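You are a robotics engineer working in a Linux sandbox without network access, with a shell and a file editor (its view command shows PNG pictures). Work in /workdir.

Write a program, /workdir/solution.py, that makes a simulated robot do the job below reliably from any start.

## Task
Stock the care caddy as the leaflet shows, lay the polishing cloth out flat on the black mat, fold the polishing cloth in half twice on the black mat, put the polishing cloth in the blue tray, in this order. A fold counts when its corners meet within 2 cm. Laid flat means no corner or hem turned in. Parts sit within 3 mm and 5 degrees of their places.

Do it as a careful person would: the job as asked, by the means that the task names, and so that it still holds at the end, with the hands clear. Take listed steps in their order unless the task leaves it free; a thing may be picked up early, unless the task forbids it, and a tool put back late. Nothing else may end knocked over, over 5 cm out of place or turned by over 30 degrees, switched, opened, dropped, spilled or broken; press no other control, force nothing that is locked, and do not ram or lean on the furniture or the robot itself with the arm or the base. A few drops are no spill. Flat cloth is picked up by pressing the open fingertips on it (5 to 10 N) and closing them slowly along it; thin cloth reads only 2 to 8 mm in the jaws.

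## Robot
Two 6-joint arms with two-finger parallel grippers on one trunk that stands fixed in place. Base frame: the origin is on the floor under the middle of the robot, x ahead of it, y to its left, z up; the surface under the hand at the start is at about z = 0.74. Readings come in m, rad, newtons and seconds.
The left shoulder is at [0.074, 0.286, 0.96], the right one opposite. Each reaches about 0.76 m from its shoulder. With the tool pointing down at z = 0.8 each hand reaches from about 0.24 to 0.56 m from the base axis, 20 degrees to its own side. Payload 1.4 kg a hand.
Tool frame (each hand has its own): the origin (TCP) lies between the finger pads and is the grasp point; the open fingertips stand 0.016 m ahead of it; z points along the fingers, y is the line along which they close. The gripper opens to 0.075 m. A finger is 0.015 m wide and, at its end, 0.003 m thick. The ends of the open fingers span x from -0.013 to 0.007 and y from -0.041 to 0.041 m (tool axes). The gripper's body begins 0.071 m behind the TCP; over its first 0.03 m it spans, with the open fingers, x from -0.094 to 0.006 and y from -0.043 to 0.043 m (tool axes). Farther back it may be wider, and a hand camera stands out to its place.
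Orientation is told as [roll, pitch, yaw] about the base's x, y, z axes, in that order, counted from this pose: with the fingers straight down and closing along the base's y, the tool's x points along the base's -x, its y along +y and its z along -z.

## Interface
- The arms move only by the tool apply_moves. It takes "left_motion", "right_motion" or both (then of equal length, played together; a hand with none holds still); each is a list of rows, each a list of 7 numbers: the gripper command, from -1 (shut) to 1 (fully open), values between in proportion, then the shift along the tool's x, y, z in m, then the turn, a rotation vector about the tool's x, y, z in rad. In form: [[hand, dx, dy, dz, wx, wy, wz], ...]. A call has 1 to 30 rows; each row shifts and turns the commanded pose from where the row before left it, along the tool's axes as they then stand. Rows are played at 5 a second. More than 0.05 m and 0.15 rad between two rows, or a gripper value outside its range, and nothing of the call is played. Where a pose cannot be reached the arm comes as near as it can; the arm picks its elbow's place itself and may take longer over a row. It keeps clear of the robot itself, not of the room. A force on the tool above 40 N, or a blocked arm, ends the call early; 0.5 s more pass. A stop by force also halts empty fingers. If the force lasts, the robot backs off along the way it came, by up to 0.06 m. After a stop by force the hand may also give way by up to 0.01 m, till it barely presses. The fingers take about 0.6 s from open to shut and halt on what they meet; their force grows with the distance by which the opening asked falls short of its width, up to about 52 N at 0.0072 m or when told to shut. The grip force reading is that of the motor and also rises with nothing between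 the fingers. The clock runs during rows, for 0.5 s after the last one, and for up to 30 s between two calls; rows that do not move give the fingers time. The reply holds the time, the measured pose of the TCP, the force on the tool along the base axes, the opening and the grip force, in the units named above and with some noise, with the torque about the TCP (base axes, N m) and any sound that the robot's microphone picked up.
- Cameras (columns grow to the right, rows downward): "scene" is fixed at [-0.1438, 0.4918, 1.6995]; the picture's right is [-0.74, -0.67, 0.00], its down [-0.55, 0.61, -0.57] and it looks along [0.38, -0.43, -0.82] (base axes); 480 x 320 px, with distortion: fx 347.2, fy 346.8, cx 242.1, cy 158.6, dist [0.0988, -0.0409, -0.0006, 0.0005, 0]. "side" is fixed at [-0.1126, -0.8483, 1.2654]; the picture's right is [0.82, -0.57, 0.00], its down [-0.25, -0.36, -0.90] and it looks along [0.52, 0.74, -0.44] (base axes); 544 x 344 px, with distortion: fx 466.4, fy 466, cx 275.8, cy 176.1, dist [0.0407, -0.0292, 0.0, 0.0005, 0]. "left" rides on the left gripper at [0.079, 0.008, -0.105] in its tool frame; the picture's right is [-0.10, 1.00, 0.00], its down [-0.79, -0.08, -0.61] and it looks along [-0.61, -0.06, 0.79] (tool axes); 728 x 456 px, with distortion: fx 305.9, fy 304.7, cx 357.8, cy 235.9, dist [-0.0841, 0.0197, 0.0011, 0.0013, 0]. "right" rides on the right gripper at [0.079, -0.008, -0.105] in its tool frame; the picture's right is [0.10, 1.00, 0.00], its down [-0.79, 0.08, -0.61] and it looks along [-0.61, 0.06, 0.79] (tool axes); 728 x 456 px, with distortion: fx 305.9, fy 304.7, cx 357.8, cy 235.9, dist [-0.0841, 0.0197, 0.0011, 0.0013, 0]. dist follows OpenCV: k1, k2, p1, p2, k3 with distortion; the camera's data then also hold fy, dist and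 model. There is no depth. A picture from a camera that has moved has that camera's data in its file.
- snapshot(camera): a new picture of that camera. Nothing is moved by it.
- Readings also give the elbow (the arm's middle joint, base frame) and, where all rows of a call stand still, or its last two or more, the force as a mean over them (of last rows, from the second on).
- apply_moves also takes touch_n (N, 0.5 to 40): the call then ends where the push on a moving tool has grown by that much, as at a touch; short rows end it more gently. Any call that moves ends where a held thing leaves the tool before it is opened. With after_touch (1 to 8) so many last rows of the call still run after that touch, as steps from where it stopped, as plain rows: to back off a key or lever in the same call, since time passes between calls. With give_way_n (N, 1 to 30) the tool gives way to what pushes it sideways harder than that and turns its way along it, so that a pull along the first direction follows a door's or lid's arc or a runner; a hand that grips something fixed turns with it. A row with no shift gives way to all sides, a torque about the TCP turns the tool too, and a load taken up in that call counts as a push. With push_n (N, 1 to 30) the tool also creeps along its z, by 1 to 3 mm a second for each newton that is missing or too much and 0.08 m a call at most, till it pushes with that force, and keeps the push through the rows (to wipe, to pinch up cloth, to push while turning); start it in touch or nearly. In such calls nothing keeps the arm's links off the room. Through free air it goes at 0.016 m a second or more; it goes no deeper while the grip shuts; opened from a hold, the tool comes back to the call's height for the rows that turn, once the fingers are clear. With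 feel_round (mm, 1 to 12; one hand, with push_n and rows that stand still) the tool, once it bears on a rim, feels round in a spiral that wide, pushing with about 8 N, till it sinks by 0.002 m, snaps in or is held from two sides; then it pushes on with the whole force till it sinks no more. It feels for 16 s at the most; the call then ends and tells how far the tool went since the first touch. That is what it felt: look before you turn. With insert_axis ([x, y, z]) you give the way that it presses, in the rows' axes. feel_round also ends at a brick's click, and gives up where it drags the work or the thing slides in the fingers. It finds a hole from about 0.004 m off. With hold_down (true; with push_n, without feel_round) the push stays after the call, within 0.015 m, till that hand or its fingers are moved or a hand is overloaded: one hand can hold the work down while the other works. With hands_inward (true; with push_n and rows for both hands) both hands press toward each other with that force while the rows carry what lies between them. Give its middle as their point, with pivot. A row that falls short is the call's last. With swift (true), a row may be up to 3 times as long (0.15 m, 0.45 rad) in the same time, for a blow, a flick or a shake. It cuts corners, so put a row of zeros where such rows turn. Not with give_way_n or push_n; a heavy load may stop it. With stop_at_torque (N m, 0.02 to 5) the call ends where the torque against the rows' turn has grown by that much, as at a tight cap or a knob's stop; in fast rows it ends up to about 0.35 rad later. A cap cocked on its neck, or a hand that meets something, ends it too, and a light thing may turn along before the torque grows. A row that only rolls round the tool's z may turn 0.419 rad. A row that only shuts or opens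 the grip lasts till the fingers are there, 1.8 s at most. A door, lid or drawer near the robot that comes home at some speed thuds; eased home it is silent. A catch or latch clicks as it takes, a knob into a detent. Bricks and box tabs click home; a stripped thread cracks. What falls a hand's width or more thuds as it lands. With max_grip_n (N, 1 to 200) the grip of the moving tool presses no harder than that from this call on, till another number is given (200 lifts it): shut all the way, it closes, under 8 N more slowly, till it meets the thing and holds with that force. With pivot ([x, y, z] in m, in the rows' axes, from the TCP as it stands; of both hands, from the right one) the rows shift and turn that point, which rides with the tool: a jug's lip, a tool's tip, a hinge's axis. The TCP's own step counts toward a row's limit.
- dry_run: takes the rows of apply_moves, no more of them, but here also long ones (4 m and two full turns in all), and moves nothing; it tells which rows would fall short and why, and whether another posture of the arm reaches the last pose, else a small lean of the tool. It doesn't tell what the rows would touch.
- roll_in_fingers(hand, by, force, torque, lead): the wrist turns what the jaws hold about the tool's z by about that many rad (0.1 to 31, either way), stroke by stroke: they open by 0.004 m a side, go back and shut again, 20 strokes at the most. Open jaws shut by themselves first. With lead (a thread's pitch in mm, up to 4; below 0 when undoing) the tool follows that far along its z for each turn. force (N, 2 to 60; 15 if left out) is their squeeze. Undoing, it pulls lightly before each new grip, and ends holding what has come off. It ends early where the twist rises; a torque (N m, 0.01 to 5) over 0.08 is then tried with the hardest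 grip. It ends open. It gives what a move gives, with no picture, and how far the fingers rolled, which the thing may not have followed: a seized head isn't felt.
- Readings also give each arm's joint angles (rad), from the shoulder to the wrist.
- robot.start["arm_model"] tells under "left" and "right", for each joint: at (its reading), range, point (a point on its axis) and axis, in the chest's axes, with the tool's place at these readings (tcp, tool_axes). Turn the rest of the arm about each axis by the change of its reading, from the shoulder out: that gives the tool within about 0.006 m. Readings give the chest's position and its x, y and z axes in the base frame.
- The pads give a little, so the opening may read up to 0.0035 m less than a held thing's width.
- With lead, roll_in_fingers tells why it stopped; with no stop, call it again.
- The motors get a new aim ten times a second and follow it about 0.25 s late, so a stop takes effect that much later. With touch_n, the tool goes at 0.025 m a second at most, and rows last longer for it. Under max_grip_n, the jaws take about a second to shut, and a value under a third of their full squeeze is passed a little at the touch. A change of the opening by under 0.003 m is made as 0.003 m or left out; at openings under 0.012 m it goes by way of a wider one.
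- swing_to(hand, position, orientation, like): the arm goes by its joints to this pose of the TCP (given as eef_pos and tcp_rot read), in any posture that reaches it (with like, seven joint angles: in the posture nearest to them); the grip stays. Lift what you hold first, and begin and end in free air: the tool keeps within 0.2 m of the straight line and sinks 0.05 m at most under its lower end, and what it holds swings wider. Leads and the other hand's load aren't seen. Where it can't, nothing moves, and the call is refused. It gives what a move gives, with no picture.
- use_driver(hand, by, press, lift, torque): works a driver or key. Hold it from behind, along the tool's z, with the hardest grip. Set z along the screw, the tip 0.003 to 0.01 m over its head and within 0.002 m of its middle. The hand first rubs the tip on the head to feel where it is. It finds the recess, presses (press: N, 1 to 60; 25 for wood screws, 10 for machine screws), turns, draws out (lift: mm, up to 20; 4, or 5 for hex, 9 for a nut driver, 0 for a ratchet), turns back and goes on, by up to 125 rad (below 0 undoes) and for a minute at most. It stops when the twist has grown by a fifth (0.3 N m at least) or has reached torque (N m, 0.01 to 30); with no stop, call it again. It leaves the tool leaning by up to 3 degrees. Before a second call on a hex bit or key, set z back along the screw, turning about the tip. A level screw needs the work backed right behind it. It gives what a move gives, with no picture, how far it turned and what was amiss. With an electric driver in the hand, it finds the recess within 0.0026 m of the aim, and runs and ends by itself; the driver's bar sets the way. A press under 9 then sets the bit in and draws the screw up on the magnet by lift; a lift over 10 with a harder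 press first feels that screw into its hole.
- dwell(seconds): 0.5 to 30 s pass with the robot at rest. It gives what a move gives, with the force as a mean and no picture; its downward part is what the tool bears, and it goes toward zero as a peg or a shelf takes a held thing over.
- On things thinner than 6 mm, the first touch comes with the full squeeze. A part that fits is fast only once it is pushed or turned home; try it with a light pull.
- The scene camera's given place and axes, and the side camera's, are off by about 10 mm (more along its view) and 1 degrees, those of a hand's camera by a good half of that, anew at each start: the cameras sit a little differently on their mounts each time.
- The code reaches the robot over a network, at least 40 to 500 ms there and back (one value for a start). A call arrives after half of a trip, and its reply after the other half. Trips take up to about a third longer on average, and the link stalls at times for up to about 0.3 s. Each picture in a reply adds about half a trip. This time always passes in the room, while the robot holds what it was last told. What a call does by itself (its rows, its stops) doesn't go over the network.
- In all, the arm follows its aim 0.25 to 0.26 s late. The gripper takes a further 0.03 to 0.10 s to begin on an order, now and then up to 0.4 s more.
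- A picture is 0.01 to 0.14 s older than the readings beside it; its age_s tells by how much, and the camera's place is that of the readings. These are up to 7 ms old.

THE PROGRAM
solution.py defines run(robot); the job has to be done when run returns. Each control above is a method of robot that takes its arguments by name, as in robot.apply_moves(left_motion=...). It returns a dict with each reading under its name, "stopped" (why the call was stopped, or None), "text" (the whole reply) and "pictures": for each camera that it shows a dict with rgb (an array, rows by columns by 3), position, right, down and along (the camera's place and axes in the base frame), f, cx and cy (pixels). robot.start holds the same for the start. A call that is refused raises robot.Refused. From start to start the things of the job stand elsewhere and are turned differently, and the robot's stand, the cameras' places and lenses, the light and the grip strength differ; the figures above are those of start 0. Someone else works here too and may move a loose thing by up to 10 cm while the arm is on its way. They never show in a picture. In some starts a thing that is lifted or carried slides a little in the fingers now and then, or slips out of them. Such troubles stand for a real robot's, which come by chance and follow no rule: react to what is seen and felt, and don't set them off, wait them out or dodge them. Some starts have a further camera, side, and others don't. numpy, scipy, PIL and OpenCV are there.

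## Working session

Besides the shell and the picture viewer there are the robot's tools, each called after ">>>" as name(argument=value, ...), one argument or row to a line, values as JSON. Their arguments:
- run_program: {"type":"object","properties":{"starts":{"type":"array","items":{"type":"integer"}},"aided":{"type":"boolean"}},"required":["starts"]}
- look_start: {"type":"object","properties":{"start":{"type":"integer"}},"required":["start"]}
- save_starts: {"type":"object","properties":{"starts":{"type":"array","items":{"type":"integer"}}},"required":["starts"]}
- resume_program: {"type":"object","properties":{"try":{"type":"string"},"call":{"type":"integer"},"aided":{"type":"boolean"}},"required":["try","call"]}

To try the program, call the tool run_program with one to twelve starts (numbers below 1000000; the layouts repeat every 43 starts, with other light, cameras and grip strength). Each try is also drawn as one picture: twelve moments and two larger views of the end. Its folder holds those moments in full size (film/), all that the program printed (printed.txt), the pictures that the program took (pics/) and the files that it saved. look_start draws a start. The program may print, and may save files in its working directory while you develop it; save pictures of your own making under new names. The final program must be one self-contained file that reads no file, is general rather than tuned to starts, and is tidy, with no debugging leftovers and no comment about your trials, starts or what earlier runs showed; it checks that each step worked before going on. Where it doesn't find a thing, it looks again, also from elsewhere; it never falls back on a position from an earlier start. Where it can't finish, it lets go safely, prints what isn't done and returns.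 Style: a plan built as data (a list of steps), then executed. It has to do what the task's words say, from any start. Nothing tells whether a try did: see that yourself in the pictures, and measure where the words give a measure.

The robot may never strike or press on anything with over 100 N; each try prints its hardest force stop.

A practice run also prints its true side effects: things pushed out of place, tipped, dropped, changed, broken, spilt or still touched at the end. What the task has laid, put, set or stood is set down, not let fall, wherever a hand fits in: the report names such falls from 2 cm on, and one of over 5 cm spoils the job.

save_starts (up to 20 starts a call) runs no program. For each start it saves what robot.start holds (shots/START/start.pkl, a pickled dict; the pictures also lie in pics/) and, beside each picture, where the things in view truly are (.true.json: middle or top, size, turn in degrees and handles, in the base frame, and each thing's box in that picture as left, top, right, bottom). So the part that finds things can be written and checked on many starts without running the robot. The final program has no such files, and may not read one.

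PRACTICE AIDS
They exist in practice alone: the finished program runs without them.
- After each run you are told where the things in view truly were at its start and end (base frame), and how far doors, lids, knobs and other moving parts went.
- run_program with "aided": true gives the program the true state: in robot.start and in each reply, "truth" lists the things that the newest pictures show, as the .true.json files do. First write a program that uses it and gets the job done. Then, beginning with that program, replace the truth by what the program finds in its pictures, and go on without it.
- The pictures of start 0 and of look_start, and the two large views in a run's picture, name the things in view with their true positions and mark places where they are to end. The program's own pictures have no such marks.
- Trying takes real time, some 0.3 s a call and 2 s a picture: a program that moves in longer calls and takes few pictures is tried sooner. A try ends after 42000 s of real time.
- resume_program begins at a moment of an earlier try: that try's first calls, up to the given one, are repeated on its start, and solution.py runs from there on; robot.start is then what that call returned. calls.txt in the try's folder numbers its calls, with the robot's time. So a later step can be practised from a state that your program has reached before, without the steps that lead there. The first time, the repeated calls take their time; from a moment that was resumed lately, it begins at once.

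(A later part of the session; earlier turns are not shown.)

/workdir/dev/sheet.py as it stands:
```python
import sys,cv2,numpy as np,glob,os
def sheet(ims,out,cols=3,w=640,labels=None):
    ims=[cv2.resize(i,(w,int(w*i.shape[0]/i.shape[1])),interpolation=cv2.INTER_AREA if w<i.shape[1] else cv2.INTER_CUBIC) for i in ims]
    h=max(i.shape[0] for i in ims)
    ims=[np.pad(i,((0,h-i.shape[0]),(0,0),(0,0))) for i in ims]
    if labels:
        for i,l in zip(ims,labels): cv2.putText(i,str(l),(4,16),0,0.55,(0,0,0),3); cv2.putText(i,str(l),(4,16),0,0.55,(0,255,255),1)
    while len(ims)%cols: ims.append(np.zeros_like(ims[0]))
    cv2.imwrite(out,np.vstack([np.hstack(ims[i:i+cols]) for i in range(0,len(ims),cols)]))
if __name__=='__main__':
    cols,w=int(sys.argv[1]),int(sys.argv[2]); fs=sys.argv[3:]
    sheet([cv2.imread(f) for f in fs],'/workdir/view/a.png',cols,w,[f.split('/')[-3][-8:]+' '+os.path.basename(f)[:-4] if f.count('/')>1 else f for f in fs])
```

```bash
cd /workdir && cat src/f_cell.py src/g_cloth_sight.py dev/lib.py
```

```text
def heading(vector):
    return math.atan2(vector[1], vector[0])


def level(angle):
    return np.array([math.cos(angle), math.sin(angle), 0.0])


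def tips_of(pose):
    """The middle of the fingertips' ends."""
    return apply(pose, [0.002, 0.0, TIP_AHEAD])


class Cell:
    """The robot in true coordinates: moves, pictures and the lie of the table."""

    def __init__(self, robot):
        self.rig = Rig(robot)
        self.hands = self.rig.hands
        self.calibration = Calibration(self.rig)
        self.arms = self.calibration.arms
        self.mat = None

    def pose(self, side):
        return self.arms[side].now()

    def radial(self, side, point):
        return heading(np.asarray(point[:2]) - self.hands[side].arm.base)

    def reaches(self, side, pose):
        return self.arms[side].reading_for(pose, self.hands[side].arm.at) is not None

    def stance(self, side, point, lean=0.0, turn=0.0, roll=0.0):
        """A pose with the TCP at this point, facing out from the arm, leaning no more than it must."""
        for extra in np.radians(np.arange(0, 91, 5)):
            axes = tool_axes(self.radial(side, point) + turn, lean + extra) @ rot([0, 0, roll])
            if self.reaches(side, frame(axes, point)):
                return frame(axes, point)
        raise Trouble(f"the {side} hand cannot reach {np.round(point, 2)}")

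    def move(self, goals, grips=None, **options):
        """Moves the hands to true poses, or through lists of them. Returns why it stopped early, or None."""
        readings = {}
        for side, goal in goals.items():
            readings[side] = [self.arms[side].reading_for(pose, self.hands[side].arm.at)
                              for pose in (goal if isinstance(goal, list) else [goal])]
            if any(reading is None for reading in readings[side]):
                raise Trouble(f"a pose is out of the {side} hand's reach")
        return self.rig.go(readings, grips, **options)

    def shift(self, shifts, grips=None, **options):
        return self.rig.go({side: shifted(self.hands[side].goal, by) for side, by in shifts.items()}, grips, **options)

    def set_grips(self, grips, rows=1):
        paths = {}
        for side, grip in grips.items():
            hand = self.hands[side]
            paths[side] = [(hand.goal, g) for g in np.linspace(hand.grip, grip, rows + 1)[1:]]
        return self.rig.play(paths)

    def look(self, side):
        return self.arms[side].adopt(View(self.rig.picture(side)))

    def find_mat(self, view, centre, window):
        turns = np.radians(np.arange(-15, 16, 3))
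        return match_rectangle(view, view.cached(greenness), MAT_HALF, MAT_Z, centre, window, turns, 0.12, 0.016)

    def survey(self):
        """Finds the mat, and learns both arms' errors from views of it."""
        views = [self.arms[side].adopt(View(self.rig.robot.start["pictures"][side])) for side in SIDES]
        self.mat = Mat(max((self.find_mat(view, (0.42, 0.0), 0.25) for view in views), key=lambda m: m[0])[1])
        middle = self.mat.place
        for back, out, z, lean, turn in [(0.10, 0.20, 0.95, 0, -45), (0.12, 0.13, 1.06, 15, -10),
                                         (0.16, 0.14, 0.93, 0, 30), (-0.02, 0.20, 0.95, 0, -55)]:
            goals = {}
            for side, hand in self.hands.items():
                point = [max(middle[0] - back, 0.27), middle[1] + hand.sign * out, z]
                goals[side] = self.stance(side, point, math.radians(lean), 0, -hand.sign * math.radians(turn))
            self.move(goals, rest=1)
            views += [self.look(side) for side in SIDES]
        for view in views:
            score, place = self.find_mat(view, middle[:2], 0.06)
            seen = score > 0.9 and sight(view, self.mat, place, (25, 14, 8, 4, 3), [0.02] * 3 + [0.05] * 3)
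            if seen and seen[2] > 0.5:
                self.calibration.note(view, self.mat, *seen[:2], place)
        self.calibration.refit()
        self.calibration.sightings.clear()
        for view in views:
            self.arms[view.side].settle(view)
            seen = sight(view, self.mat, self.mat.place, (12, 6, 3), [0.01] * 3 + [0.02] * 3)
            if seen and seen[2] > 0.5:
                self.calibration.note(view, self.mat, *seen[:2], self.mat.place)
        self.calibration.refit()
        for view in views:
            self.arms[view.side].settle(view)
        return views


class Tip:
    """A pointed place on the cloth's outline."""

    def __init__(self, point, inward, angle, blunt, arms):
        self.point, self.inward, self.angle, self.blunt, self.arms = point, inward, angle, blunt, arms


class Footprint:
    """The cloth as seen from above, put together from pictures."""

    STEP = 0.001

    def __init__(self, views, centre, half, z, near=None):
        self.grid = level_grid([*centre[:2], 0], (half, half), self.STEP, z)
        self.z = z
        lowest = np.full(self.grid.shape[:2], np.inf, np.float32)
        for view in views:
            pixels = view.project(self.grid)
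            seen = sample((~view.hidden).astype(np.float32), pixels) > 0.99
            lowest = np.where(seen, np.minimum(lowest, sample(view.cached(clothiness), pixels)), lowest)
        self.known = np.isfinite(lowest)
        self.values = np.where(self.known, lowest, 0).astype(np.float32)
        mask = cv2.morphologyEx((self.values > 1).astype(np.uint8), cv2.MORPH_OPEN, np.ones((2, 2), np.uint8))
        count, labels, stats, middles = cv2.connectedComponentsWithStats(mask)
        self.area, self.outline = 0.0, np.zeros((0, 3))
        if count > 1:
            self.mask = ndimage.binary_fill_holes(labels == 1 + np.argmax(stats[1:, cv2.CC_STAT_AREA]))
            self.area = self.mask.sum() * self.STEP ** 2
            self.middle = self.grid[self.mask].mean(axis=0)
            self.trace()

    def trace(self):
        """The outline, anticlockwise at even steps, and which of its points are truly the cloth's edge."""
        contour = max(cv2.findContours(self.mask.astype(np.uint8), cv2.RETR_EXTERNAL, cv2.CHAIN_APPROX_NONE)[0], key=len)[:, 0]
        free = ndimage.binary_erosion(self.known, iterations=3)[contour[:, 1], contour[:, 0]]
        points = ndimage.gaussian_filter1d(self.grid[contour[:, 1], contour[:, 0]], 1.0, axis=0, mode="wrap")
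        if np.cross(points - self.middle, np.roll(points, -1, axis=0) - self.middle)[:, 2].sum() < 0:
            points, free = points[::-1], free[::-1]
        run = np.r_[0, np.cumsum(np.linalg.norm(np.diff(points, axis=0, append=points[:1]), axis=1))]
        at = np.arange(0, run[-1], self.STEP)
        self.outline = np.column_stack([np.interp(at, run, np.r_[column, column[0]]) for column in points.T])
        self.free = np.interp(at, run, np.r_[free, free[0]]) > 0.99

    def straight_run(self, index, way, tolerance=0.004):
        """How far the outline runs straight on from a point."""
        count = len(self.outline)
        best = 0.0
        for length in range(20, min(320, count // 2), 5):
            piece = self.outline[(index + way * np.arange(3, length)) % count, :2]
            off = (piece - piece[0]) @ (unit(piece[-1] - piece[0])[::-1] * [1, -1])
            if np.ptp(off) > tolerance + 0.02 * length * self.STEP:
                break
            best = length * self.STEP
        return best

    def tips(self, span=22, widest=2.3):
        count = len(self.outline)
        if count < 6 * span:
            return []
        back, ahead = (np.roll(self.outline, k, axis=0) - self.outline for k in (span, -span))
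        angles = np.arctan2(np.cross(ahead, back)[:, 2], np.sum(ahead * back, axis=1)) % (2 * math.pi)
        sharpest = angles == ndimage.minimum_filter1d(angles, 2 * span + 1, mode="wrap")
        clear = ndimage.minimum_filter1d(self.free, span + 1, mode="wrap")
        found = []
        for i in np.flatnonzero(sharpest & clear & (angles < widest)):
            inward, angle = unit(unit(back[i]) + unit(ahead[i])), angles[i]
            around = (i + np.arange(-8, 9)) % count
            i = around[np.argmin(self.outline[around] @ inward)]
            short = [unit(self.outline[(i + k) % count] - self.outline[i]) for k in (-6, 6)]
            blunt = math.acos(np.clip(short[0] @ short[1], -1, 1))
            found.append(Tip(self.outline[i], inward, angle, blunt, [self.straight_run(i, way) for way in (-1, 1)]))
        return found


def clothiness(rgb):
    """Over 1 where the picture shows the yellow cloth."""
    yellow = yellowness(rgb)
    logs = log_colours(rgb)
    tint = np.median(np.append(yellow[(np.abs(yellow) < 0.25) & (np.abs(greenness(rgb)) < 0.1)], 0.0))
    glare = np.clip((np.exp(logs[..., :2].min(axis=2)) - 215) / 30, 0, 1)
    needed = 0.30 - 0.24 * glare
    return (np.minimum((yellow - tint) / needed, 3) * (logs[..., 0] > logs[..., 1] - 0.1)).astype(np.float32)
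import sys,pickle,glob,json,os
_ns={}
for f in sorted(glob.glob('/workdir/src/*.py')): exec(compile(open(f).read(),f,'exec'),globals())
sys.path.insert(0,'/workdir/dev')
from sheet import sheet
np.set_printoptions(precision=4,suppress=True,linewidth=160)
def start(s): return pickle.load(open(f'/workdir/shots/{s}/start.pkl','rb'))
def truth(s):
    th={}
    for f in glob.glob(f'/workdir/shots/{s}/pics/*.true.json'):
        for t in json.load(open(f))['things']: th[t['name']]=t
    return th
STARTS=sorted(int(x) for x in os.listdir('/workdir/shots'))
def zoom(im,x0,y0,x1,y1,k=3,step=20,gain=1.0):
    c=cv2.resize(np.clip(im[y0:y1,x0:x1]*gain,0,255).astype(np.uint8),None,fx=k,fy=k,interpolation=cv2.INTER_CUBIC)
    for x in range(-(-x0//step)*step,x1,step):
        X=int((x-x0+.5)*k); cv2.line(c,(X,0),(X,8),(0,0,255)); cv2.putText(c,str(x),(X-12,20),0,0.38,(0,0,255))
        for y in range(-(-y0//step)*step,y1,step): cv2.circle(c,(X,int((y-y0+.5)*k)),1,(0,0,255),-1)
    for y in range(-(-y0//step)*step,y1,step):
        Y=int((y-y0+.5)*k); cv2.putText(c,str(y),(0,Y+4),0,0.38,(0,0,255))
    return c
def load_view(f):
    d=pickle.load(open(f,'rb')); v=View.__new__(View); v.__dict__.update(d); v.images={}
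    v.rgb=cv2.imdecode(d['png'],1); v.hidden=np.unpackbits(d['hid'])[:v.height*v.width].reshape(v.height,v.width)>0
    return v
def views(run,tag=None):
    vs=[load_view(f) for f in sorted(glob.glob(f'{run}/views/*.pkl'))]
    return [v for v in vs if tag is None or str(v.tag).startswith(tag)]
def marked(v):
    im=v.rgb[...,::-1].copy(); c=v.truth.get('polishing cloth')
    if c:
        for i,p in enumerate(v.project(np.array(c['own_corners']))):
            if np.isfinite(p).all() and abs(p).max()<3000: cv2.circle(im,tuple(np.round(p).astype(int)),7,[(0,0,255),(255,0,0),(255,0,255),(255,255,0)][i],2)
    return im
def ortho(vs,centre,half=0.27,z=MAT_Z+0.003,step=0.001):
    g=level_grid([*centre[:2],0],(half,half),step,z); acc=np.zeros(g.shape,np.float32); best=np.full(g.shape[:2],-9.0)
    for v in vs:
        px=v.project(g); ok=sample((~v.hidden).astype(np.float32),px)>.99
        d=g-v.pose[:3,3]; sc=np.where(ok,-np.linalg.norm(d[...,:2],axis=2),-9); up=sc>best
        acc[up]=sample(v.rgb,px)[up]; best=np.maximum(best,sc)
    return acc[...,::-1].astype(np.uint8).copy(),g
def drawtop(vs,centre,half=0.27,z=MAT_Z+0.003,tips=True):
    im,g=ortho(vs,centre,half,z); P=lambda p:(int(round((p[1]-g[0,0,1])/.001)),int(round((p[0]-g[0,0,0])/.001)))
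    f=Footprint(vs,centre,half,z)
    if tips:
        for t in f.tips(): cv2.line(im,P(t.point),P(t.point-0.015*t.inward),(0,0,255),2)
    for i,p in enumerate(vs[0].truth['polishing cloth']['own_corners']): cv2.circle(im,P(p),6,[(0,0,255),(255,0,0),(255,0,255),(255,255,0)][i],2)
    return im[::-1,::-1].copy()
```

>>> run_program(
  starts=[0,1,2,5,9,10,13,14,17,21,31,39],
  aided=true,
)

```text
start 0: the program ran to its end; ended at 136 s after 509 calls; force stops 0; side effects: none; picture: runs/010_start0/film.png
truly, at the start (base frame, m): floor oil bottle middle [0.245, -0.443, 0.79], turned -50.0 degrees; beeswax jar middle [0.261, -0.24, 0.76], turned -5.0 degrees; felt buffer middle [0.305, -0.36, 0.764], turned 150.0 degrees; light stain pot middle [0.306, -0.436, 0.763], turned -168.0 degrees; dark stain pot middle [0.224, -0.334, 0.763], turned -3.0 degrees; polishing cloth middle [0.533, 0.367, 0.763], its own corners [[0.502, 0.348, 0.741], [0.568, 0.28, 0.741], [0.49, 0.31, 0.763], [0.569, 0.472, 0.741]], 20% lying open; black mat top [0.353, 0.03, 0.744], turned -90.0 degrees; tray top [0.276, 0.393, 0.744], turned -92.0 degrees; care caddy middle [0.423, -0.295, 0.753], turned -90.0 degrees; leaflet middle [0.667, -0.212, 0.873], turned -90.0 degrees; blue tray middle [0.276, 0.393, 0.75], turned -92.0 degrees; yellow plug middle [0.33, -0.58, 0.747], turned -90.0 degrees
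truly, at the end (base frame, m): floor oil bottle middle [0.245, -0.443, 0.79], turned -50.0 degrees; beeswax jar middle [0.261, -0.24, 0.76], turned -5.0 degrees; felt buffer middle [0.305, -0.36, 0.764], turned 150.0 degrees; light stain pot middle [0.306, -0.436, 0.763], turned -168.0 degrees; dark stain pot middle [0.224, -0.334, 0.763], turned -3.0 degrees; polishing cloth middle [0.533, 0.367, 0.763], its own corners [[0.502, 0.348, 0.741], [0.568, 0.28, 0.741], [0.49, 0.31, 0.763], [0.569, 0.472, 0.741]], 20% lying open; black mat top [0.353, 0.03, 0.744], turned -90.0 degrees; tray top [0.276, 0.393, 0.744], turned -92.0 degrees; blue tray middle [0.276, 0.393, 0.75], turned -92.0 degrees; care caddy middle [0.423, -0.295, 0.753], turned -90.0 degrees; yellow plug middle [0.33, -0.58, 0.747], turned -90.0 degrees; shipping label middle [0.323, 0.655, 0.815], turned -90.0 degrees; yellow lead middle [0.231, -0.61, 0.743]; label feeder middle [0.349, 0.655, 0.777], turned -90.0 degrees; yellow plug middle [0.33, -0.64, 0.747], turned -90.0 degrees; gypsum cube middle [0.423, -0.648, 0.775], turned -90.0 degrees

start 1: the program ran to its end; ended at 170 s after 509 calls; force stops 0; side effects: none; picture: runs/010_start1/film.png
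truly, at the start (base frame, m): floor oil bottle middle [0.496, -0.47, 0.79], turned -82.0 degrees; beeswax jar middle [0.398, -0.307, 0.76], turned -86.0 degrees; felt buffer middle [0.374, -0.43, 0.764], turned 149.0 degrees; light stain pot middle [0.309, -0.308, 0.763], turned 63.0 degrees; dark stain pot middle [0.312, -0.244, 0.763], turned -3.0 degrees; polishing cloth middle [0.656, 0.312, 0.762], its own corners [[0.618, 0.295, 0.741], [0.689, 0.221, 0.741], [0.615, 0.256, 0.757], [0.686, 0.434, 0.741]], 21% lying open; black mat top [0.453, -0.02, 0.744], turned -90.0 degrees; tray top [0.409, 0.331, 0.744], turned -96.0 degrees; yellow lead middle [0.331, -0.66, 0.743]; yellow plug middle [0.43, -0.63, 0.747], turned -90.0 degrees; blue tray middle [0.409, 0.331, 0.75], turned -96.0 degrees; yellow plug middle [0.43, -0.69, 0.747], turned -90.0 degrees; care caddy middle [0.523, -0.345, 0.753], turned -90.0 degrees; gypsum cube middle [0.523, -0.698, 0.775], turned -90.0 degrees; red plug middle [0.43, -0.774, 0.747], turned -90.0 degrees; cement cube middle [0.523, -0.776, 0.775], turned -90.0 degrees
truly, at the end (base frame, m): floor oil bottle middle [0.496, -0.47, 0.79], turned -82.0 degrees; beeswax jar middle [0.398, -0.307, 0.76], turned -86.0 degrees; felt buffer middle [0.374, -0.43, 0.764], turned 149.0 degrees; light stain pot middle [0.309, -0.308, 0.763], turned 63.0 degrees; dark stain pot middle [0.312, -0.244, 0.763], turned -3.0 degrees; polishing cloth middle [0.656, 0.312, 0.762], its own corners [[0.618, 0.295, 0.741], [0.689, 0.221, 0.741], [0.615, 0.256, 0.757], [0.686, 0.434, 0.741]], 21% lying open; black mat top [0.453, -0.02, 0.744], turned -90.0 degrees; tray top [0.409, 0.331, 0.744], turned -96.0 degrees; blue tray middle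 [0.409, 0.331, 0.75], turned -96.0 degrees; care caddy middle [0.523, -0.345, 0.753], turned -90.0 degrees; shipping label middle [0.423, 0.605, 0.815], turned -90.0 degrees; label feeder middle [0.449, 0.605, 0.777], turned -90.0 degrees; yellow plug middle [0.43, -0.63, 0.747], turned -90.0 degrees; yellow lead middle [0.331, -0.66, 0.743]; yellow plug middle [0.43, -0.69, 0.747], turned -90.0 degrees

start 2: the program ran to its end; ended at 247 s after 407 calls; force stops 0; side effects: none; picture: runs/010_start2/film.png
truly, at the start (base frame, m): floor oil bottle middle [0.287, -0.136, 0.79], turned -171.0 degrees; beeswax jar middle [0.266, -0.22, 0.76], turned -117.0 degrees; felt buffer middle [0.222, -0.304, 0.764], turned -170.0 degrees; light stain pot middle [0.348, -0.331, 0.763], turned 10.0 degrees; dark stain pot middle [0.208, -0.112, 0.763], turned 158.0 degrees; polishing cloth middle [0.549, 0.512, 0.766], its own corners [[0.507, 0.484, 0.741], [0.568, 0.4, 0.741], [0.494, 0.47, 0.759], [0.601, 0.571, 0.741]], 20% lying open; black mat top [0.353, 0.13, 0.744], turned -90.0 degrees; tray top [0.284, 0.485, 0.744], turned -99.0 degrees; care caddy middle [0.423, -0.195, 0.753], turned -90.0 degrees; blue tray middle [0.284, 0.485, 0.75], turned -99.0 degrees; leaflet middle [0.664, -0.119, 0.873], turned -91.0 degrees
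truly, at the end (base frame, m): floor oil bottle middle [0.287, -0.136, 0.79], turned -171.0 degrees; beeswax jar middle [0.266, -0.22, 0.76], turned -117.0 degrees; felt buffer middle [0.222, -0.304, 0.764], turned -170.0 degrees; light stain pot middle [0.348, -0.331, 0.763], turned 10.0 degrees; dark stain pot middle [0.208, -0.112, 0.763], turned 158.0 degrees; polishing cloth middle [0.549, 0.512, 0.766], its own corners [[0.507, 0.484, 0.741], [0.568, 0.4, 0.741], [0.494, 0.47, 0.759], [0.601, 0.571, 0.741]], 20% lying open; black mat top [0.353, 0.13, 0.744], turned -90.0 degrees; tray top [0.284, 0.485, 0.744], turned -99.0 degrees; yellow plug middle [0.33, -0.48, 0.747], turned -90.0 degrees; blue tray middle [0.284, 0.485, 0.75], turned -99.0 degrees; care caddy middle [0.423, -0.195, 0.753], turned -90.0 degrees; yellow lead middle [0.232, -0.51, 0.743]; yellow plug middle [0.33, -0.54, 0.747], turned -90.0 degrees; gypsum cube middle [0.423, -0.548, 0.775], turned -90.0 degrees; red plug middle [0.33, -0.624, 0.747], turned -90.0 degrees; cement cube middle [0.423, -0.626, 0.775], turned -90.0 degrees

start 5: the program ran to its end; ended at 261 s after 384 calls; force stops 0; side effects: none; picture: runs/010_start5/film.png
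truly, at the start (base frame, m): floor oil bottle middle [0.219, -0.456, 0.79], turned -174.0 degrees; beeswax jar middle [0.288, -0.432, 0.76], turned 9.0 degrees; felt buffer middle [0.3, -0.551, 0.764], turned -9.0 degrees; light stain pot middle [0.24, -0.352, 0.763], turned -49.0 degrees; dark stain pot middle [0.279, -0.297, 0.763], turned -172.0 degrees; polishing cloth middle [0.47, 0.301, 0.76], its own corners [[0.431, 0.285, 0.741], [0.487, 0.192, 0.741], [0.421, 0.252, 0.747], [0.538, 0.385, 0.743]], 22% lying open; black mat top [0.353, -0.07, 0.744], turned -90.0 degrees; tray top [0.283, 0.285, 0.744], turned -92.0 degrees; care caddy middle [0.423, -0.395, 0.753], turned -90.0 degrees; blue tray middle [0.283, 0.285, 0.75], turned -92.0 degrees; leaflet middle [0.679, -0.193, 0.873], turned -100.0 degrees
truly, at the end (base frame, m): floor oil bottle middle [0.219, -0.456, 0.79], turned -174.0 degrees; beeswax jar middle [0.288, -0.432, 0.76], turned 9.0 degrees; felt buffer middle [0.3, -0.551, 0.764], turned -9.0 degrees; light stain pot middle [0.24, -0.352, 0.763], turned -49.0 degrees; dark stain pot middle [0.279, -0.297, 0.763], turned -172.0 degrees; polishing cloth middle [0.47, 0.301, 0.76], its own corners [[0.431, 0.285, 0.741], [0.487, 0.192, 0.741], [0.421, 0.252, 0.747], [0.538, 0.385, 0.743]], 22% lying open; black mat top [0.353, -0.07, 0.744], turned -90.0 degrees; tray top [0.283, 0.285, 0.744], turned -92.0 degrees; blue tray middle [0.283, 0.285, 0.75], turned -92.0 degrees; care caddy middle [0.423, -0.395, 0.753], turned -90.0 degrees; shipping label middle [0.323, 0.555, 0.815], turned -90.0 degrees; label feeder middle [0.349, 0.555, 0.777], turned -90.0 degrees; red tape gun middle [0.357, 0.684, 0.769], turned 2.0 degrees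; yellow plug middle [0.33, -0.68, 0.747], turned -90.0 degrees; leaflet middle [0.679, -0.193, 0.873], turned -100.0 degrees; yellow lead middle [0.231, -0.71, 0.743]

start 9: the program ran to its end; ended at 234 s after 472 calls; force stops 0; side effects: none; picture: runs/010_start9/film.png
truly, at the start (base frame, m): floor oil bottle middle [0.324, -0.547, 0.79], turned -156.0 degrees; beeswax jar middle [0.315, -0.471, 0.76], turned 107.0 degrees; felt buffer middle [0.333, -0.379, 0.764], turned -130.0 degrees; light stain pot middle [0.252, -0.58, 0.763], turned 94.0 degrees; dark stain pot middle [0.256, -0.387, 0.763], turned 142.0 degrees; polishing cloth middle [0.548, 0.21, 0.762], its own corners [[0.517, 0.223, 0.741], [0.555, 0.114, 0.741], [0.501, 0.158, 0.741], [0.605, 0.262, 0.741]], 19% lying open; black mat top [0.403, -0.12, 0.744], turned -90.0 degrees; tray top [0.329, 0.221, 0.744], turned -88.0 degrees; care caddy middle [0.473, -0.445, 0.753], turned -90.0 degrees; blue tray middle [0.329, 0.221, 0.75], turned -88.0 degrees
truly, at the end (base frame, m): floor oil bottle middle [0.324, -0.547, 0.79], turned -156.0 degrees; beeswax jar middle [0.315, -0.471, 0.76], turned 107.0 degrees; felt buffer middle [0.333, -0.379, 0.764], turned -130.0 degrees; light stain pot middle [0.252, -0.58, 0.763], turned 94.0 degrees; dark stain pot middle [0.256, -0.387, 0.763], turned 142.0 degrees; polishing cloth middle [0.548, 0.21, 0.762], its own corners [[0.517, 0.223, 0.741], [0.555, 0.114, 0.741], [0.501, 0.158, 0.741], [0.605, 0.262, 0.741]], 19% lying open; black mat top [0.403, -0.12, 0.744], turned -90.0 degrees; tray top [0.329, 0.221, 0.744], turned -88.0 degrees; shipping label middle [0.373, 0.505, 0.815], turned -90.0 degrees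; blue tray middle [0.329, 0.221, 0.75], turned -88.0 degrees; label feeder middle [0.399, 0.505, 0.777], turned -90.0 degrees; care caddy middle [0.473, -0.445, 0.753], turned -90.0 degrees; red tape gun middle [0.407, 0.634, 0.769], turned 2.0 degrees

start 10: the program ran to its end; ended at 145 s after 509 calls; force stops 0; side effects: none; picture: runs/010_start10/film.png
truly, at the start (base frame, m): floor oil bottle middle [0.415, -0.574, 0.79], turned 154.0 degrees; beeswax jar middle [0.33, -0.544, 0.76], turned 46.0 degrees; felt buffer middle [0.315, -0.364, 0.764], turned -82.0 degrees; light stain pot middle [0.391, -0.47, 0.763], turned 41.0 degrees; dark stain pot middle [0.294, -0.432, 0.763], turned -51.0 degrees; polishing cloth middle [0.607, 0.242, 0.761], its own corners [[0.564, 0.253, 0.741], [0.574, 0.16, 0.741], [0.548, 0.187, 0.785], [0.707, 0.316, 0.741]], 24% lying open; black mat top [0.453, -0.12, 0.744], turned -90.0 degrees; tray top [0.402, 0.21, 0.744], turned -79.0 degrees; blue tray middle [0.402, 0.21, 0.75], turned -79.0 degrees; yellow lead middle [0.331, -0.76, 0.743]; yellow plug middle [0.43, -0.73, 0.747], turned -90.0 degrees; care caddy middle [0.523, -0.445, 0.753], turned -90.0 degrees; yellow plug middle [0.43, -0.79, 0.747], turned -90.0 degrees
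truly, at the end (base frame, m): floor oil bottle middle [0.415, -0.574, 0.79], turned 154.0 degrees; beeswax jar middle [0.33, -0.544, 0.76], turned 46.0 degrees; felt buffer middle [0.315, -0.364, 0.764], turned -82.0 degrees; light stain pot middle [0.391, -0.47, 0.763], turned 41.0 degrees; dark stain pot middle [0.294, -0.432, 0.763], turned -51.0 degrees; polishing cloth middle [0.607, 0.242, 0.761], its own corners [[0.564, 0.253, 0.741], [0.574, 0.16, 0.741], [0.548, 0.187, 0.785], [0.707, 0.316, 0.741]], 24% lying open; black mat top [0.453, -0.12, 0.744], turned -90.0 degrees; tray top [0.402, 0.21, 0.744], turned -79.0 degrees; shipping label middle [0.423, 0.505, 0.815], turned -90.0 degrees; blue tray middle [0.402, 0.21, 0.75], turned -79.0 degrees; label feeder middle [0.449, 0.505, 0.777], turned -90.0 degrees; care caddy middle [0.523, -0.445, 0.753], turned -90.0 degrees; red tape gun middle [0.457, 0.634, 0.769], turned 2.0 degrees

start 13: the program ran to its end; ended at 219 s after 459 calls; force stops 0; side effects: none; picture: runs/010_start13/film.png
truly, at the start (base frame, m): floor oil bottle middle [0.373, -0.299, 0.79], turned 87.0 degrees; beeswax jar middle [0.413, -0.411, 0.76], turned 158.0 degrees; felt buffer middle [0.443, -0.312, 0.764], turned -15.0 degrees; light stain pot middle [0.325, -0.433, 0.763], turned 100.0 degrees; dark stain pot middle [0.359, -0.496, 0.763], turned 97.0 degrees; polishing cloth middle [0.658, 0.355, 0.761], its own corners [[0.626, 0.358, 0.741], [0.642, 0.261, 0.741], [0.606, 0.317, 0.756], [0.75, 0.443, 0.743]], 23% lying open; black mat top [0.503, -0.02, 0.744], turned -90.0 degrees; tray top [0.437, 0.3, 0.744], turned -84.0 degrees; yellow lead middle [0.381, -0.66, 0.743];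 yellow plug middle [0.48, -0.63, 0.747], turned -90.0 degrees; blue tray middle [0.437, 0.3, 0.75], turned -84.0 degrees; yellow plug middle [0.48, -0.69, 0.747], turned -90.0 degrees; care caddy middle [0.573, -0.345, 0.753], turned -90.0 degrees; red plug middle [0.48, -0.774, 0.747], turned -90.0 degrees
truly, at the end (base frame, m): floor oil bottle middle [0.373, -0.299, 0.79], turned 87.0 degrees; beeswax jar middle [0.413, -0.411, 0.76], turned 158.0 degrees; felt buffer middle [0.443, -0.312, 0.764], turned -15.0 degrees; light stain pot middle [0.325, -0.433, 0.763], turned 100.0 degrees; dark stain pot middle [0.359, -0.496, 0.763], turned 97.0 degrees; polishing cloth middle [0.658, 0.355, 0.761], its own corners [[0.626, 0.358, 0.741], [0.642, 0.261, 0.741], [0.606, 0.317, 0.756], [0.75, 0.443, 0.743]], 23% lying open; black mat top [0.503, -0.02, 0.744], turned -90.0 degrees; tray top [0.437, 0.3, 0.744], turned -84.0 degrees; blue tray middle [0.437, 0.3, 0.75], turned -84.0 degrees; care caddy middle [0.573, -0.345, 0.753], turned -90.0 degrees; shipping label middle [0.473, 0.605, 0.815], turned -90.0 degrees; label feeder middle [0.499, 0.605, 0.777], turned -90.0 degrees; yellow lead middle [0.381, -0.66, 0.743]; yellow plug middle [0.48, -0.63, 0.747], turned -90.0 degrees

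start 14: the program ran to its end; ended at 116 s after 509 calls; force stops 0; side effects: none; picture: runs/010_start14/film.png
truly, at the start (base frame, m): floor oil bottle middle [0.288, -0.133, 0.79], turned -80.0 degrees; beeswax jar middle [0.344, -0.224, 0.76], turned -92.0 degrees; felt buffer middle [0.359, -0.381, 0.764], turned 71.0 degrees; light stain pot middle [0.284, -0.256, 0.763], turned 92.0 degrees; dark stain pot middle [0.277, -0.311, 0.763], turned 167.0 degrees; polishing cloth middle [0.598, 0.437, 0.767], its own corners [[0.548, 0.444, 0.741], [0.558, 0.351, 0.741], [0.522, 0.401, 0.754], [0.678, 0.462, 0.741]], 17% lying open; black mat top [0.403, 0.08, 0.744], turned -90.0 degrees; tray top [0.355, 0.415, 0.744], turned -88.0 degrees; care caddy middle [0.473, -0.245, 0.753], turned -90.0 degrees; blue tray middle [0.355, 0.415, 0.75], turned -88.0 degrees; leaflet middle [0.705, -0.165, 0.873], turned -92.0 degrees
truly, at the end (base frame, m): floor oil bottle middle [0.288, -0.133, 0.79], turned -80.0 degrees; beeswax jar middle [0.344, -0.224, 0.76], turned -92.0 degrees; felt buffer middle [0.359, -0.381, 0.764], turned 71.0 degrees; light stain pot middle [0.284, -0.256, 0.763], turned 92.0 degrees; dark stain pot middle [0.277, -0.311, 0.763], turned 167.0 degrees; polishing cloth middle [0.598, 0.437, 0.767], its own corners [[0.548, 0.444, 0.741], [0.558, 0.351, 0.741], [0.522, 0.401, 0.754], [0.678, 0.462, 0.741]], 17% lying open; black mat top [0.403, 0.08, 0.744], turned -90.0 degrees; tray top [0.355, 0.415, 0.744], turned -88.0 degrees; blue tray middle [0.355, 0.415, 0.75], turned -88.0 degrees; care caddy middle [0.473, -0.245, 0.753], turned -90.0 degrees; yellow plug middle [0.38, -0.53, 0.747], turned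 -90.0 degrees; yellow lead middle [0.281, -0.56, 0.743]; yellow plug middle [0.38, -0.59, 0.747], turned -90.0 degrees; gypsum cube middle [0.473, -0.598, 0.775], turned -90.0 degrees; red plug middle [0.38, -0.674, 0.747], turned -90.0 degrees; shipping label middle [0.373, 0.705, 0.815], turned -90.0 degrees

start 17: the program ran to its end; ended at 140 s after 509 calls; force stops 0; side effects: none; picture: runs/010_start17/film.png
truly, at the start (base frame, m): floor oil bottle middle [0.191, -0.484, 0.79], turned 1.0 degrees; beeswax jar middle [0.285, -0.32, 0.76], turned -64.0 degrees; felt buffer middle [0.339, -0.532, 0.764], turned 134.0 degrees; light stain pot middle [0.254, -0.492, 0.763], turned -174.0 degrees; dark stain pot middle [0.21, -0.35, 0.763], turned 122.0 degrees; polishing cloth middle [0.518, 0.268, 0.762], its own corners [[0.482, 0.276, 0.741], [0.483, 0.174, 0.741], [0.467, 0.266, 0.764], [0.613, 0.344, 0.742]], 20% lying open; black mat top [0.353, -0.07, 0.744], turned -90.0 degrees; tray top [0.288, 0.291, 0.744], turned -84.0 degrees; care caddy middle [0.423, -0.395, 0.753], turned -90.0 degrees; blue tray middle [0.288, 0.291, 0.75], turned -84.0 degrees; yellow plug middle [0.33, -0.68, 0.747], turned -90.0 degrees; leaflet middle [0.678, -0.173, 0.873], turned -103.0 degrees; yellow lead middle [0.231, -0.71, 0.743]; yellow plug middle [0.33, -0.74, 0.747], turned -90.0 degrees; gypsum cube middle [0.423, -0.748, 0.775], turned -90.0 degrees
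truly, at the end (base frame, m): floor oil bottle middle [0.191, -0.484, 0.79], turned 1.0 degrees; beeswax jar middle [0.285, -0.32, 0.76], turned -64.0 degrees; felt buffer middle [0.339, -0.532, 0.764], turned 134.0 degrees; light stain pot middle [0.254, -0.492, 0.763], turned -174.0 degrees; dark stain pot middle [0.21, -0.35, 0.763], turned 122.0 degrees; polishing cloth middle [0.518, 0.268, 0.762], its own corners [[0.482, 0.276, 0.741], [0.483, 0.174, 0.741], [0.467, 0.266, 0.764], [0.613, 0.344, 0.742]], 20% lying open; black mat top [0.353, -0.07, 0.744], turned -90.0 degrees; tray top [0.288, 0.291, 0.744], turned -84.0 degrees; blue tray middle [0.288, 0.291, 0.75], turned -84.0 degrees; care caddy middle [0.423, -0.395, 0.753], turned -90.0 degrees; shipping label middle [0.323, 0.555, 0.815], turned -90.0 degrees; label feeder middle [0.349, 0.555, 0.777], turned -90.0 degrees; red tape gun middle [0.357, 0.684, 0.769], turned 2.0 degrees; yellow plug middle [0.33, -0.68, 0.747], turned -90.0 degrees; leaflet middle [0.678, -0.173, 0.873], turned -103.0 degrees; yellow lead middle [0.231, -0.71, 0.743]

start 21: the program ran to its end; ended at 255 s after 413 calls; force stops 0; side effects: none; picture: runs/010_start21/film.png
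truly, at the start (base frame, m): floor oil bottle middle [0.269, -0.257, 0.79], turned -56.0 degrees; beeswax jar middle [0.295, -0.354, 0.76], turned -25.0 degrees; felt buffer middle [0.404, -0.49, 0.764], turned -131.0 degrees; light stain pot middle [0.294, -0.489, 0.763], turned -172.0 degrees; dark stain pot middle [0.259, -0.435, 0.763], turned 56.0 degrees; polishing cloth middle [0.512, 0.354, 0.759], its own corners [[0.484, 0.34, 0.741], [0.537, 0.263, 0.741], [0.456, 0.321, 0.741], [0.574, 0.452, 0.741]], 22% lying open; black mat top [0.403, -0.02, 0.744], turned -90.0 degrees; tray top [0.349, 0.329, 0.744], turned -85.0 degrees; care caddy middle [0.473, -0.345, 0.753], turned -90.0 degrees; blue tray middle [0.349, 0.329, 0.75], turned -85.0 degrees; leaflet middle [0.746, -0.118, 0.873], turned -79.0 degrees
truly, at the end (base frame, m): floor oil bottle middle [0.269, -0.257, 0.79], turned -56.0 degrees; beeswax jar middle [0.295, -0.354, 0.76], turned -25.0 degrees; felt buffer middle [0.404, -0.49, 0.764], turned -131.0 degrees; light stain pot middle [0.294, -0.489, 0.763], turned -172.0 degrees; dark stain pot middle [0.259, -0.435, 0.763], turned 56.0 degrees; polishing cloth middle [0.512, 0.354, 0.759], its own corners [[0.484, 0.34, 0.741], [0.537, 0.263, 0.741], [0.456, 0.321, 0.741], [0.574, 0.452, 0.741]], 22% lying open; black mat top [0.403, -0.02, 0.744], turned -90.0 degrees; tray top [0.349, 0.329, 0.744], turned -85.0 degrees; blue tray middle [0.349, 0.329, 0.75], turned -85.0 degrees; care caddy middle [0.473, -0.345, 0.753], turned -90.0 degrees; shipping label middle [0.373, 0.605, 0.815], turned -90.0 degrees; label feeder middle [0.399, 0.605, 0.777], turned -90.0 degrees; yellow plug middle [0.38, -0.63, 0.747], turned -90.0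 degrees; yellow lead middle [0.281, -0.66, 0.743]; yellow plug middle [0.38, -0.69, 0.747], turned -90.0 degrees; gypsum cube middle [0.473, -0.698, 0.775], turned -90.0 degrees

start 31: the program ran to its end; ended at 176 s after 509 calls; force stops 0; side effects: none; picture: runs/010_start31/film.png
truly, at the start (base frame, m): floor oil bottle middle [0.402, -0.193, 0.79], turned 108.0 degrees; beeswax jar middle [0.538, -0.387, 0.76], turned -135.0 degrees; felt buffer middle [0.457, -0.274, 0.764], turned -87.0 degrees; light stain pot middle [0.346, -0.372, 0.763], turned 152.0 degrees; dark stain pot middle [0.325, -0.162, 0.763], turned -75.0 degrees; polishing cloth middle [0.611, 0.411, 0.758], its own corners [[0.573, 0.403, 0.741], [0.624, 0.319, 0.741], [0.551, 0.38, 0.741], [0.675, 0.527, 0.744]], 23% lying open; black mat top [0.503, 0.08, 0.744], turned -90.0 degrees; tray top [0.447, 0.4, 0.744], turned -96.0 degrees; yellow lead middle [0.381, -0.56, 0.743]; yellow plug middle [0.48, -0.53, 0.747], turned -90.0 degrees; yellow plug middle [0.48, -0.59, 0.747], turned -90.0 degrees; blue tray middle [0.447, 0.4, 0.75], turned -96.0 degrees; red plug middle [0.48, -0.674, 0.747], turned -90.0 degrees; gypsum cube middle [0.573, -0.598, 0.775], turned -90.0 degrees; care caddy middle [0.573, -0.245, 0.753], turned -90.0 degrees; cement cube middle [0.573, -0.676, 0.775], turned -90.0 degrees
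truly, at the end (base frame, m): floor oil bottle middle [0.402, -0.193, 0.79], turned 108.0 degrees; beeswax jar middle [0.538, -0.387, 0.76], turned -135.0 degrees; felt buffer middle [0.457, -0.274, 0.764], turned -87.0 degrees; light stain pot middle [0.346, -0.372, 0.763], turned 152.0 degrees; dark stain pot middle [0.325, -0.162, 0.763], turned -75.0 degrees; polishing cloth middle [0.611, 0.411, 0.758], its own corners [[0.573, 0.403, 0.741], [0.624, 0.319, 0.741], [0.551, 0.38, 0.741], [0.675, 0.527, 0.744]], 23% lying open; black mat top [0.503, 0.08, 0.744], turned -90.0 degrees; tray top [0.447, 0.4, 0.744], turned -96.0 degrees; blue tray middle [0.447, 0.4, 0.75], turned -96.0 degrees; yellow lead middle [0.381, -0.56, 0.743]; yellow plug middle [0.48, -0.53, 0.747], turned -90.0 degrees; care caddy middle [0.573, -0.245, 0.753], turned -90.0 degrees; yellow plug middle [0.48, -0.59, 0.747], turned -90.0 degrees; gypsum cube middle [0.573, -0.598, 0.775], turned -90.0 degrees; shipping label middle [0.473, 0.705, 0.815], turned -90.0 degrees

start 39: the program ran to its end; ended at 153 s after 509 calls; force stops 0; side effects: none; picture: runs/010_start39/film.png
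truly, at the start (base frame, m): floor oil bottle middle [0.31, -0.357, 0.79], turned -116.0 degrees; beeswax jar middle [0.271, -0.452, 0.76], turned 0.0 degrees; felt buffer middle [0.269, -0.538, 0.764], turned -71.0 degrees; light stain pot middle [0.233, -0.345, 0.763], turned -82.0 degrees; dark stain pot middle [0.196, -0.554, 0.763], turned -172.0 degrees; polishing cloth middle [0.481, 0.186, 0.759], its own corners [[0.44, 0.174, 0.741], [0.476, 0.076, 0.741], [0.429, 0.132, 0.775], [0.557, 0.26, 0.741]], 22% lying open; black mat top [0.353, -0.12, 0.744], turned -90.0 degrees; tray top [0.291, 0.248, 0.744], turned -89.0 degrees; yellow lead middle [0.231, -0.76, 0.743]; yellow plug middle [0.33, -0.73, 0.747], turned -90.0 degrees; yellow plug middle [0.33, -0.79, 0.747], turned -90.0 degrees; blue tray middle [0.291, 0.248, 0.75], turned -89.0 degrees; gypsum cube middle [0.423, -0.798, 0.775], turned -90.0 degrees; care caddy middle [0.423, -0.445, 0.753], turned -90.0 degrees; red plug middle [0.33, -0.874, 0.747], turned -90.0 degrees; cement cube middle [0.423, -0.876, 0.775], turned -90.0 degrees
truly, at the end (base frame, m): floor oil bottle middle [0.31, -0.357, 0.79], turned -116.0 degrees; beeswax jar middle [0.271, -0.452, 0.76], turned 0.0 degrees; felt buffer middle [0.269, -0.538, 0.764], turned -71.0 degrees; light stain pot middle [0.233, -0.345, 0.763], turned -82.0 degrees; dark stain pot middle [0.196, -0.554, 0.763], turned -172.0 degrees; polishing cloth middle [0.481, 0.186, 0.759], its own corners [[0.44, 0.174, 0.741], [0.476, 0.076, 0.741], [0.429, 0.132, 0.775], [0.557, 0.26, 0.741]], 22% lying open; black mat top [0.353, -0.12, 0.744], turned -90.0 degrees; tray top [0.291, 0.248, 0.744], turned -89.0 degrees; shipping label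 middle [0.323, 0.505, 0.815], turned -90.0 degrees; blue tray middle [0.291, 0.248, 0.75], turned -89.0 degrees; label feeder middle [0.349, 0.505, 0.777], turned -90.0 degrees; care caddy middle [0.423, -0.445, 0.753], turned -90.0 degrees; red tape gun middle [0.357, 0.634, 0.769], turned 2.0 degrees; leaflet middle [0.682, -0.247, 0.873], turned -87.0 degrees
```

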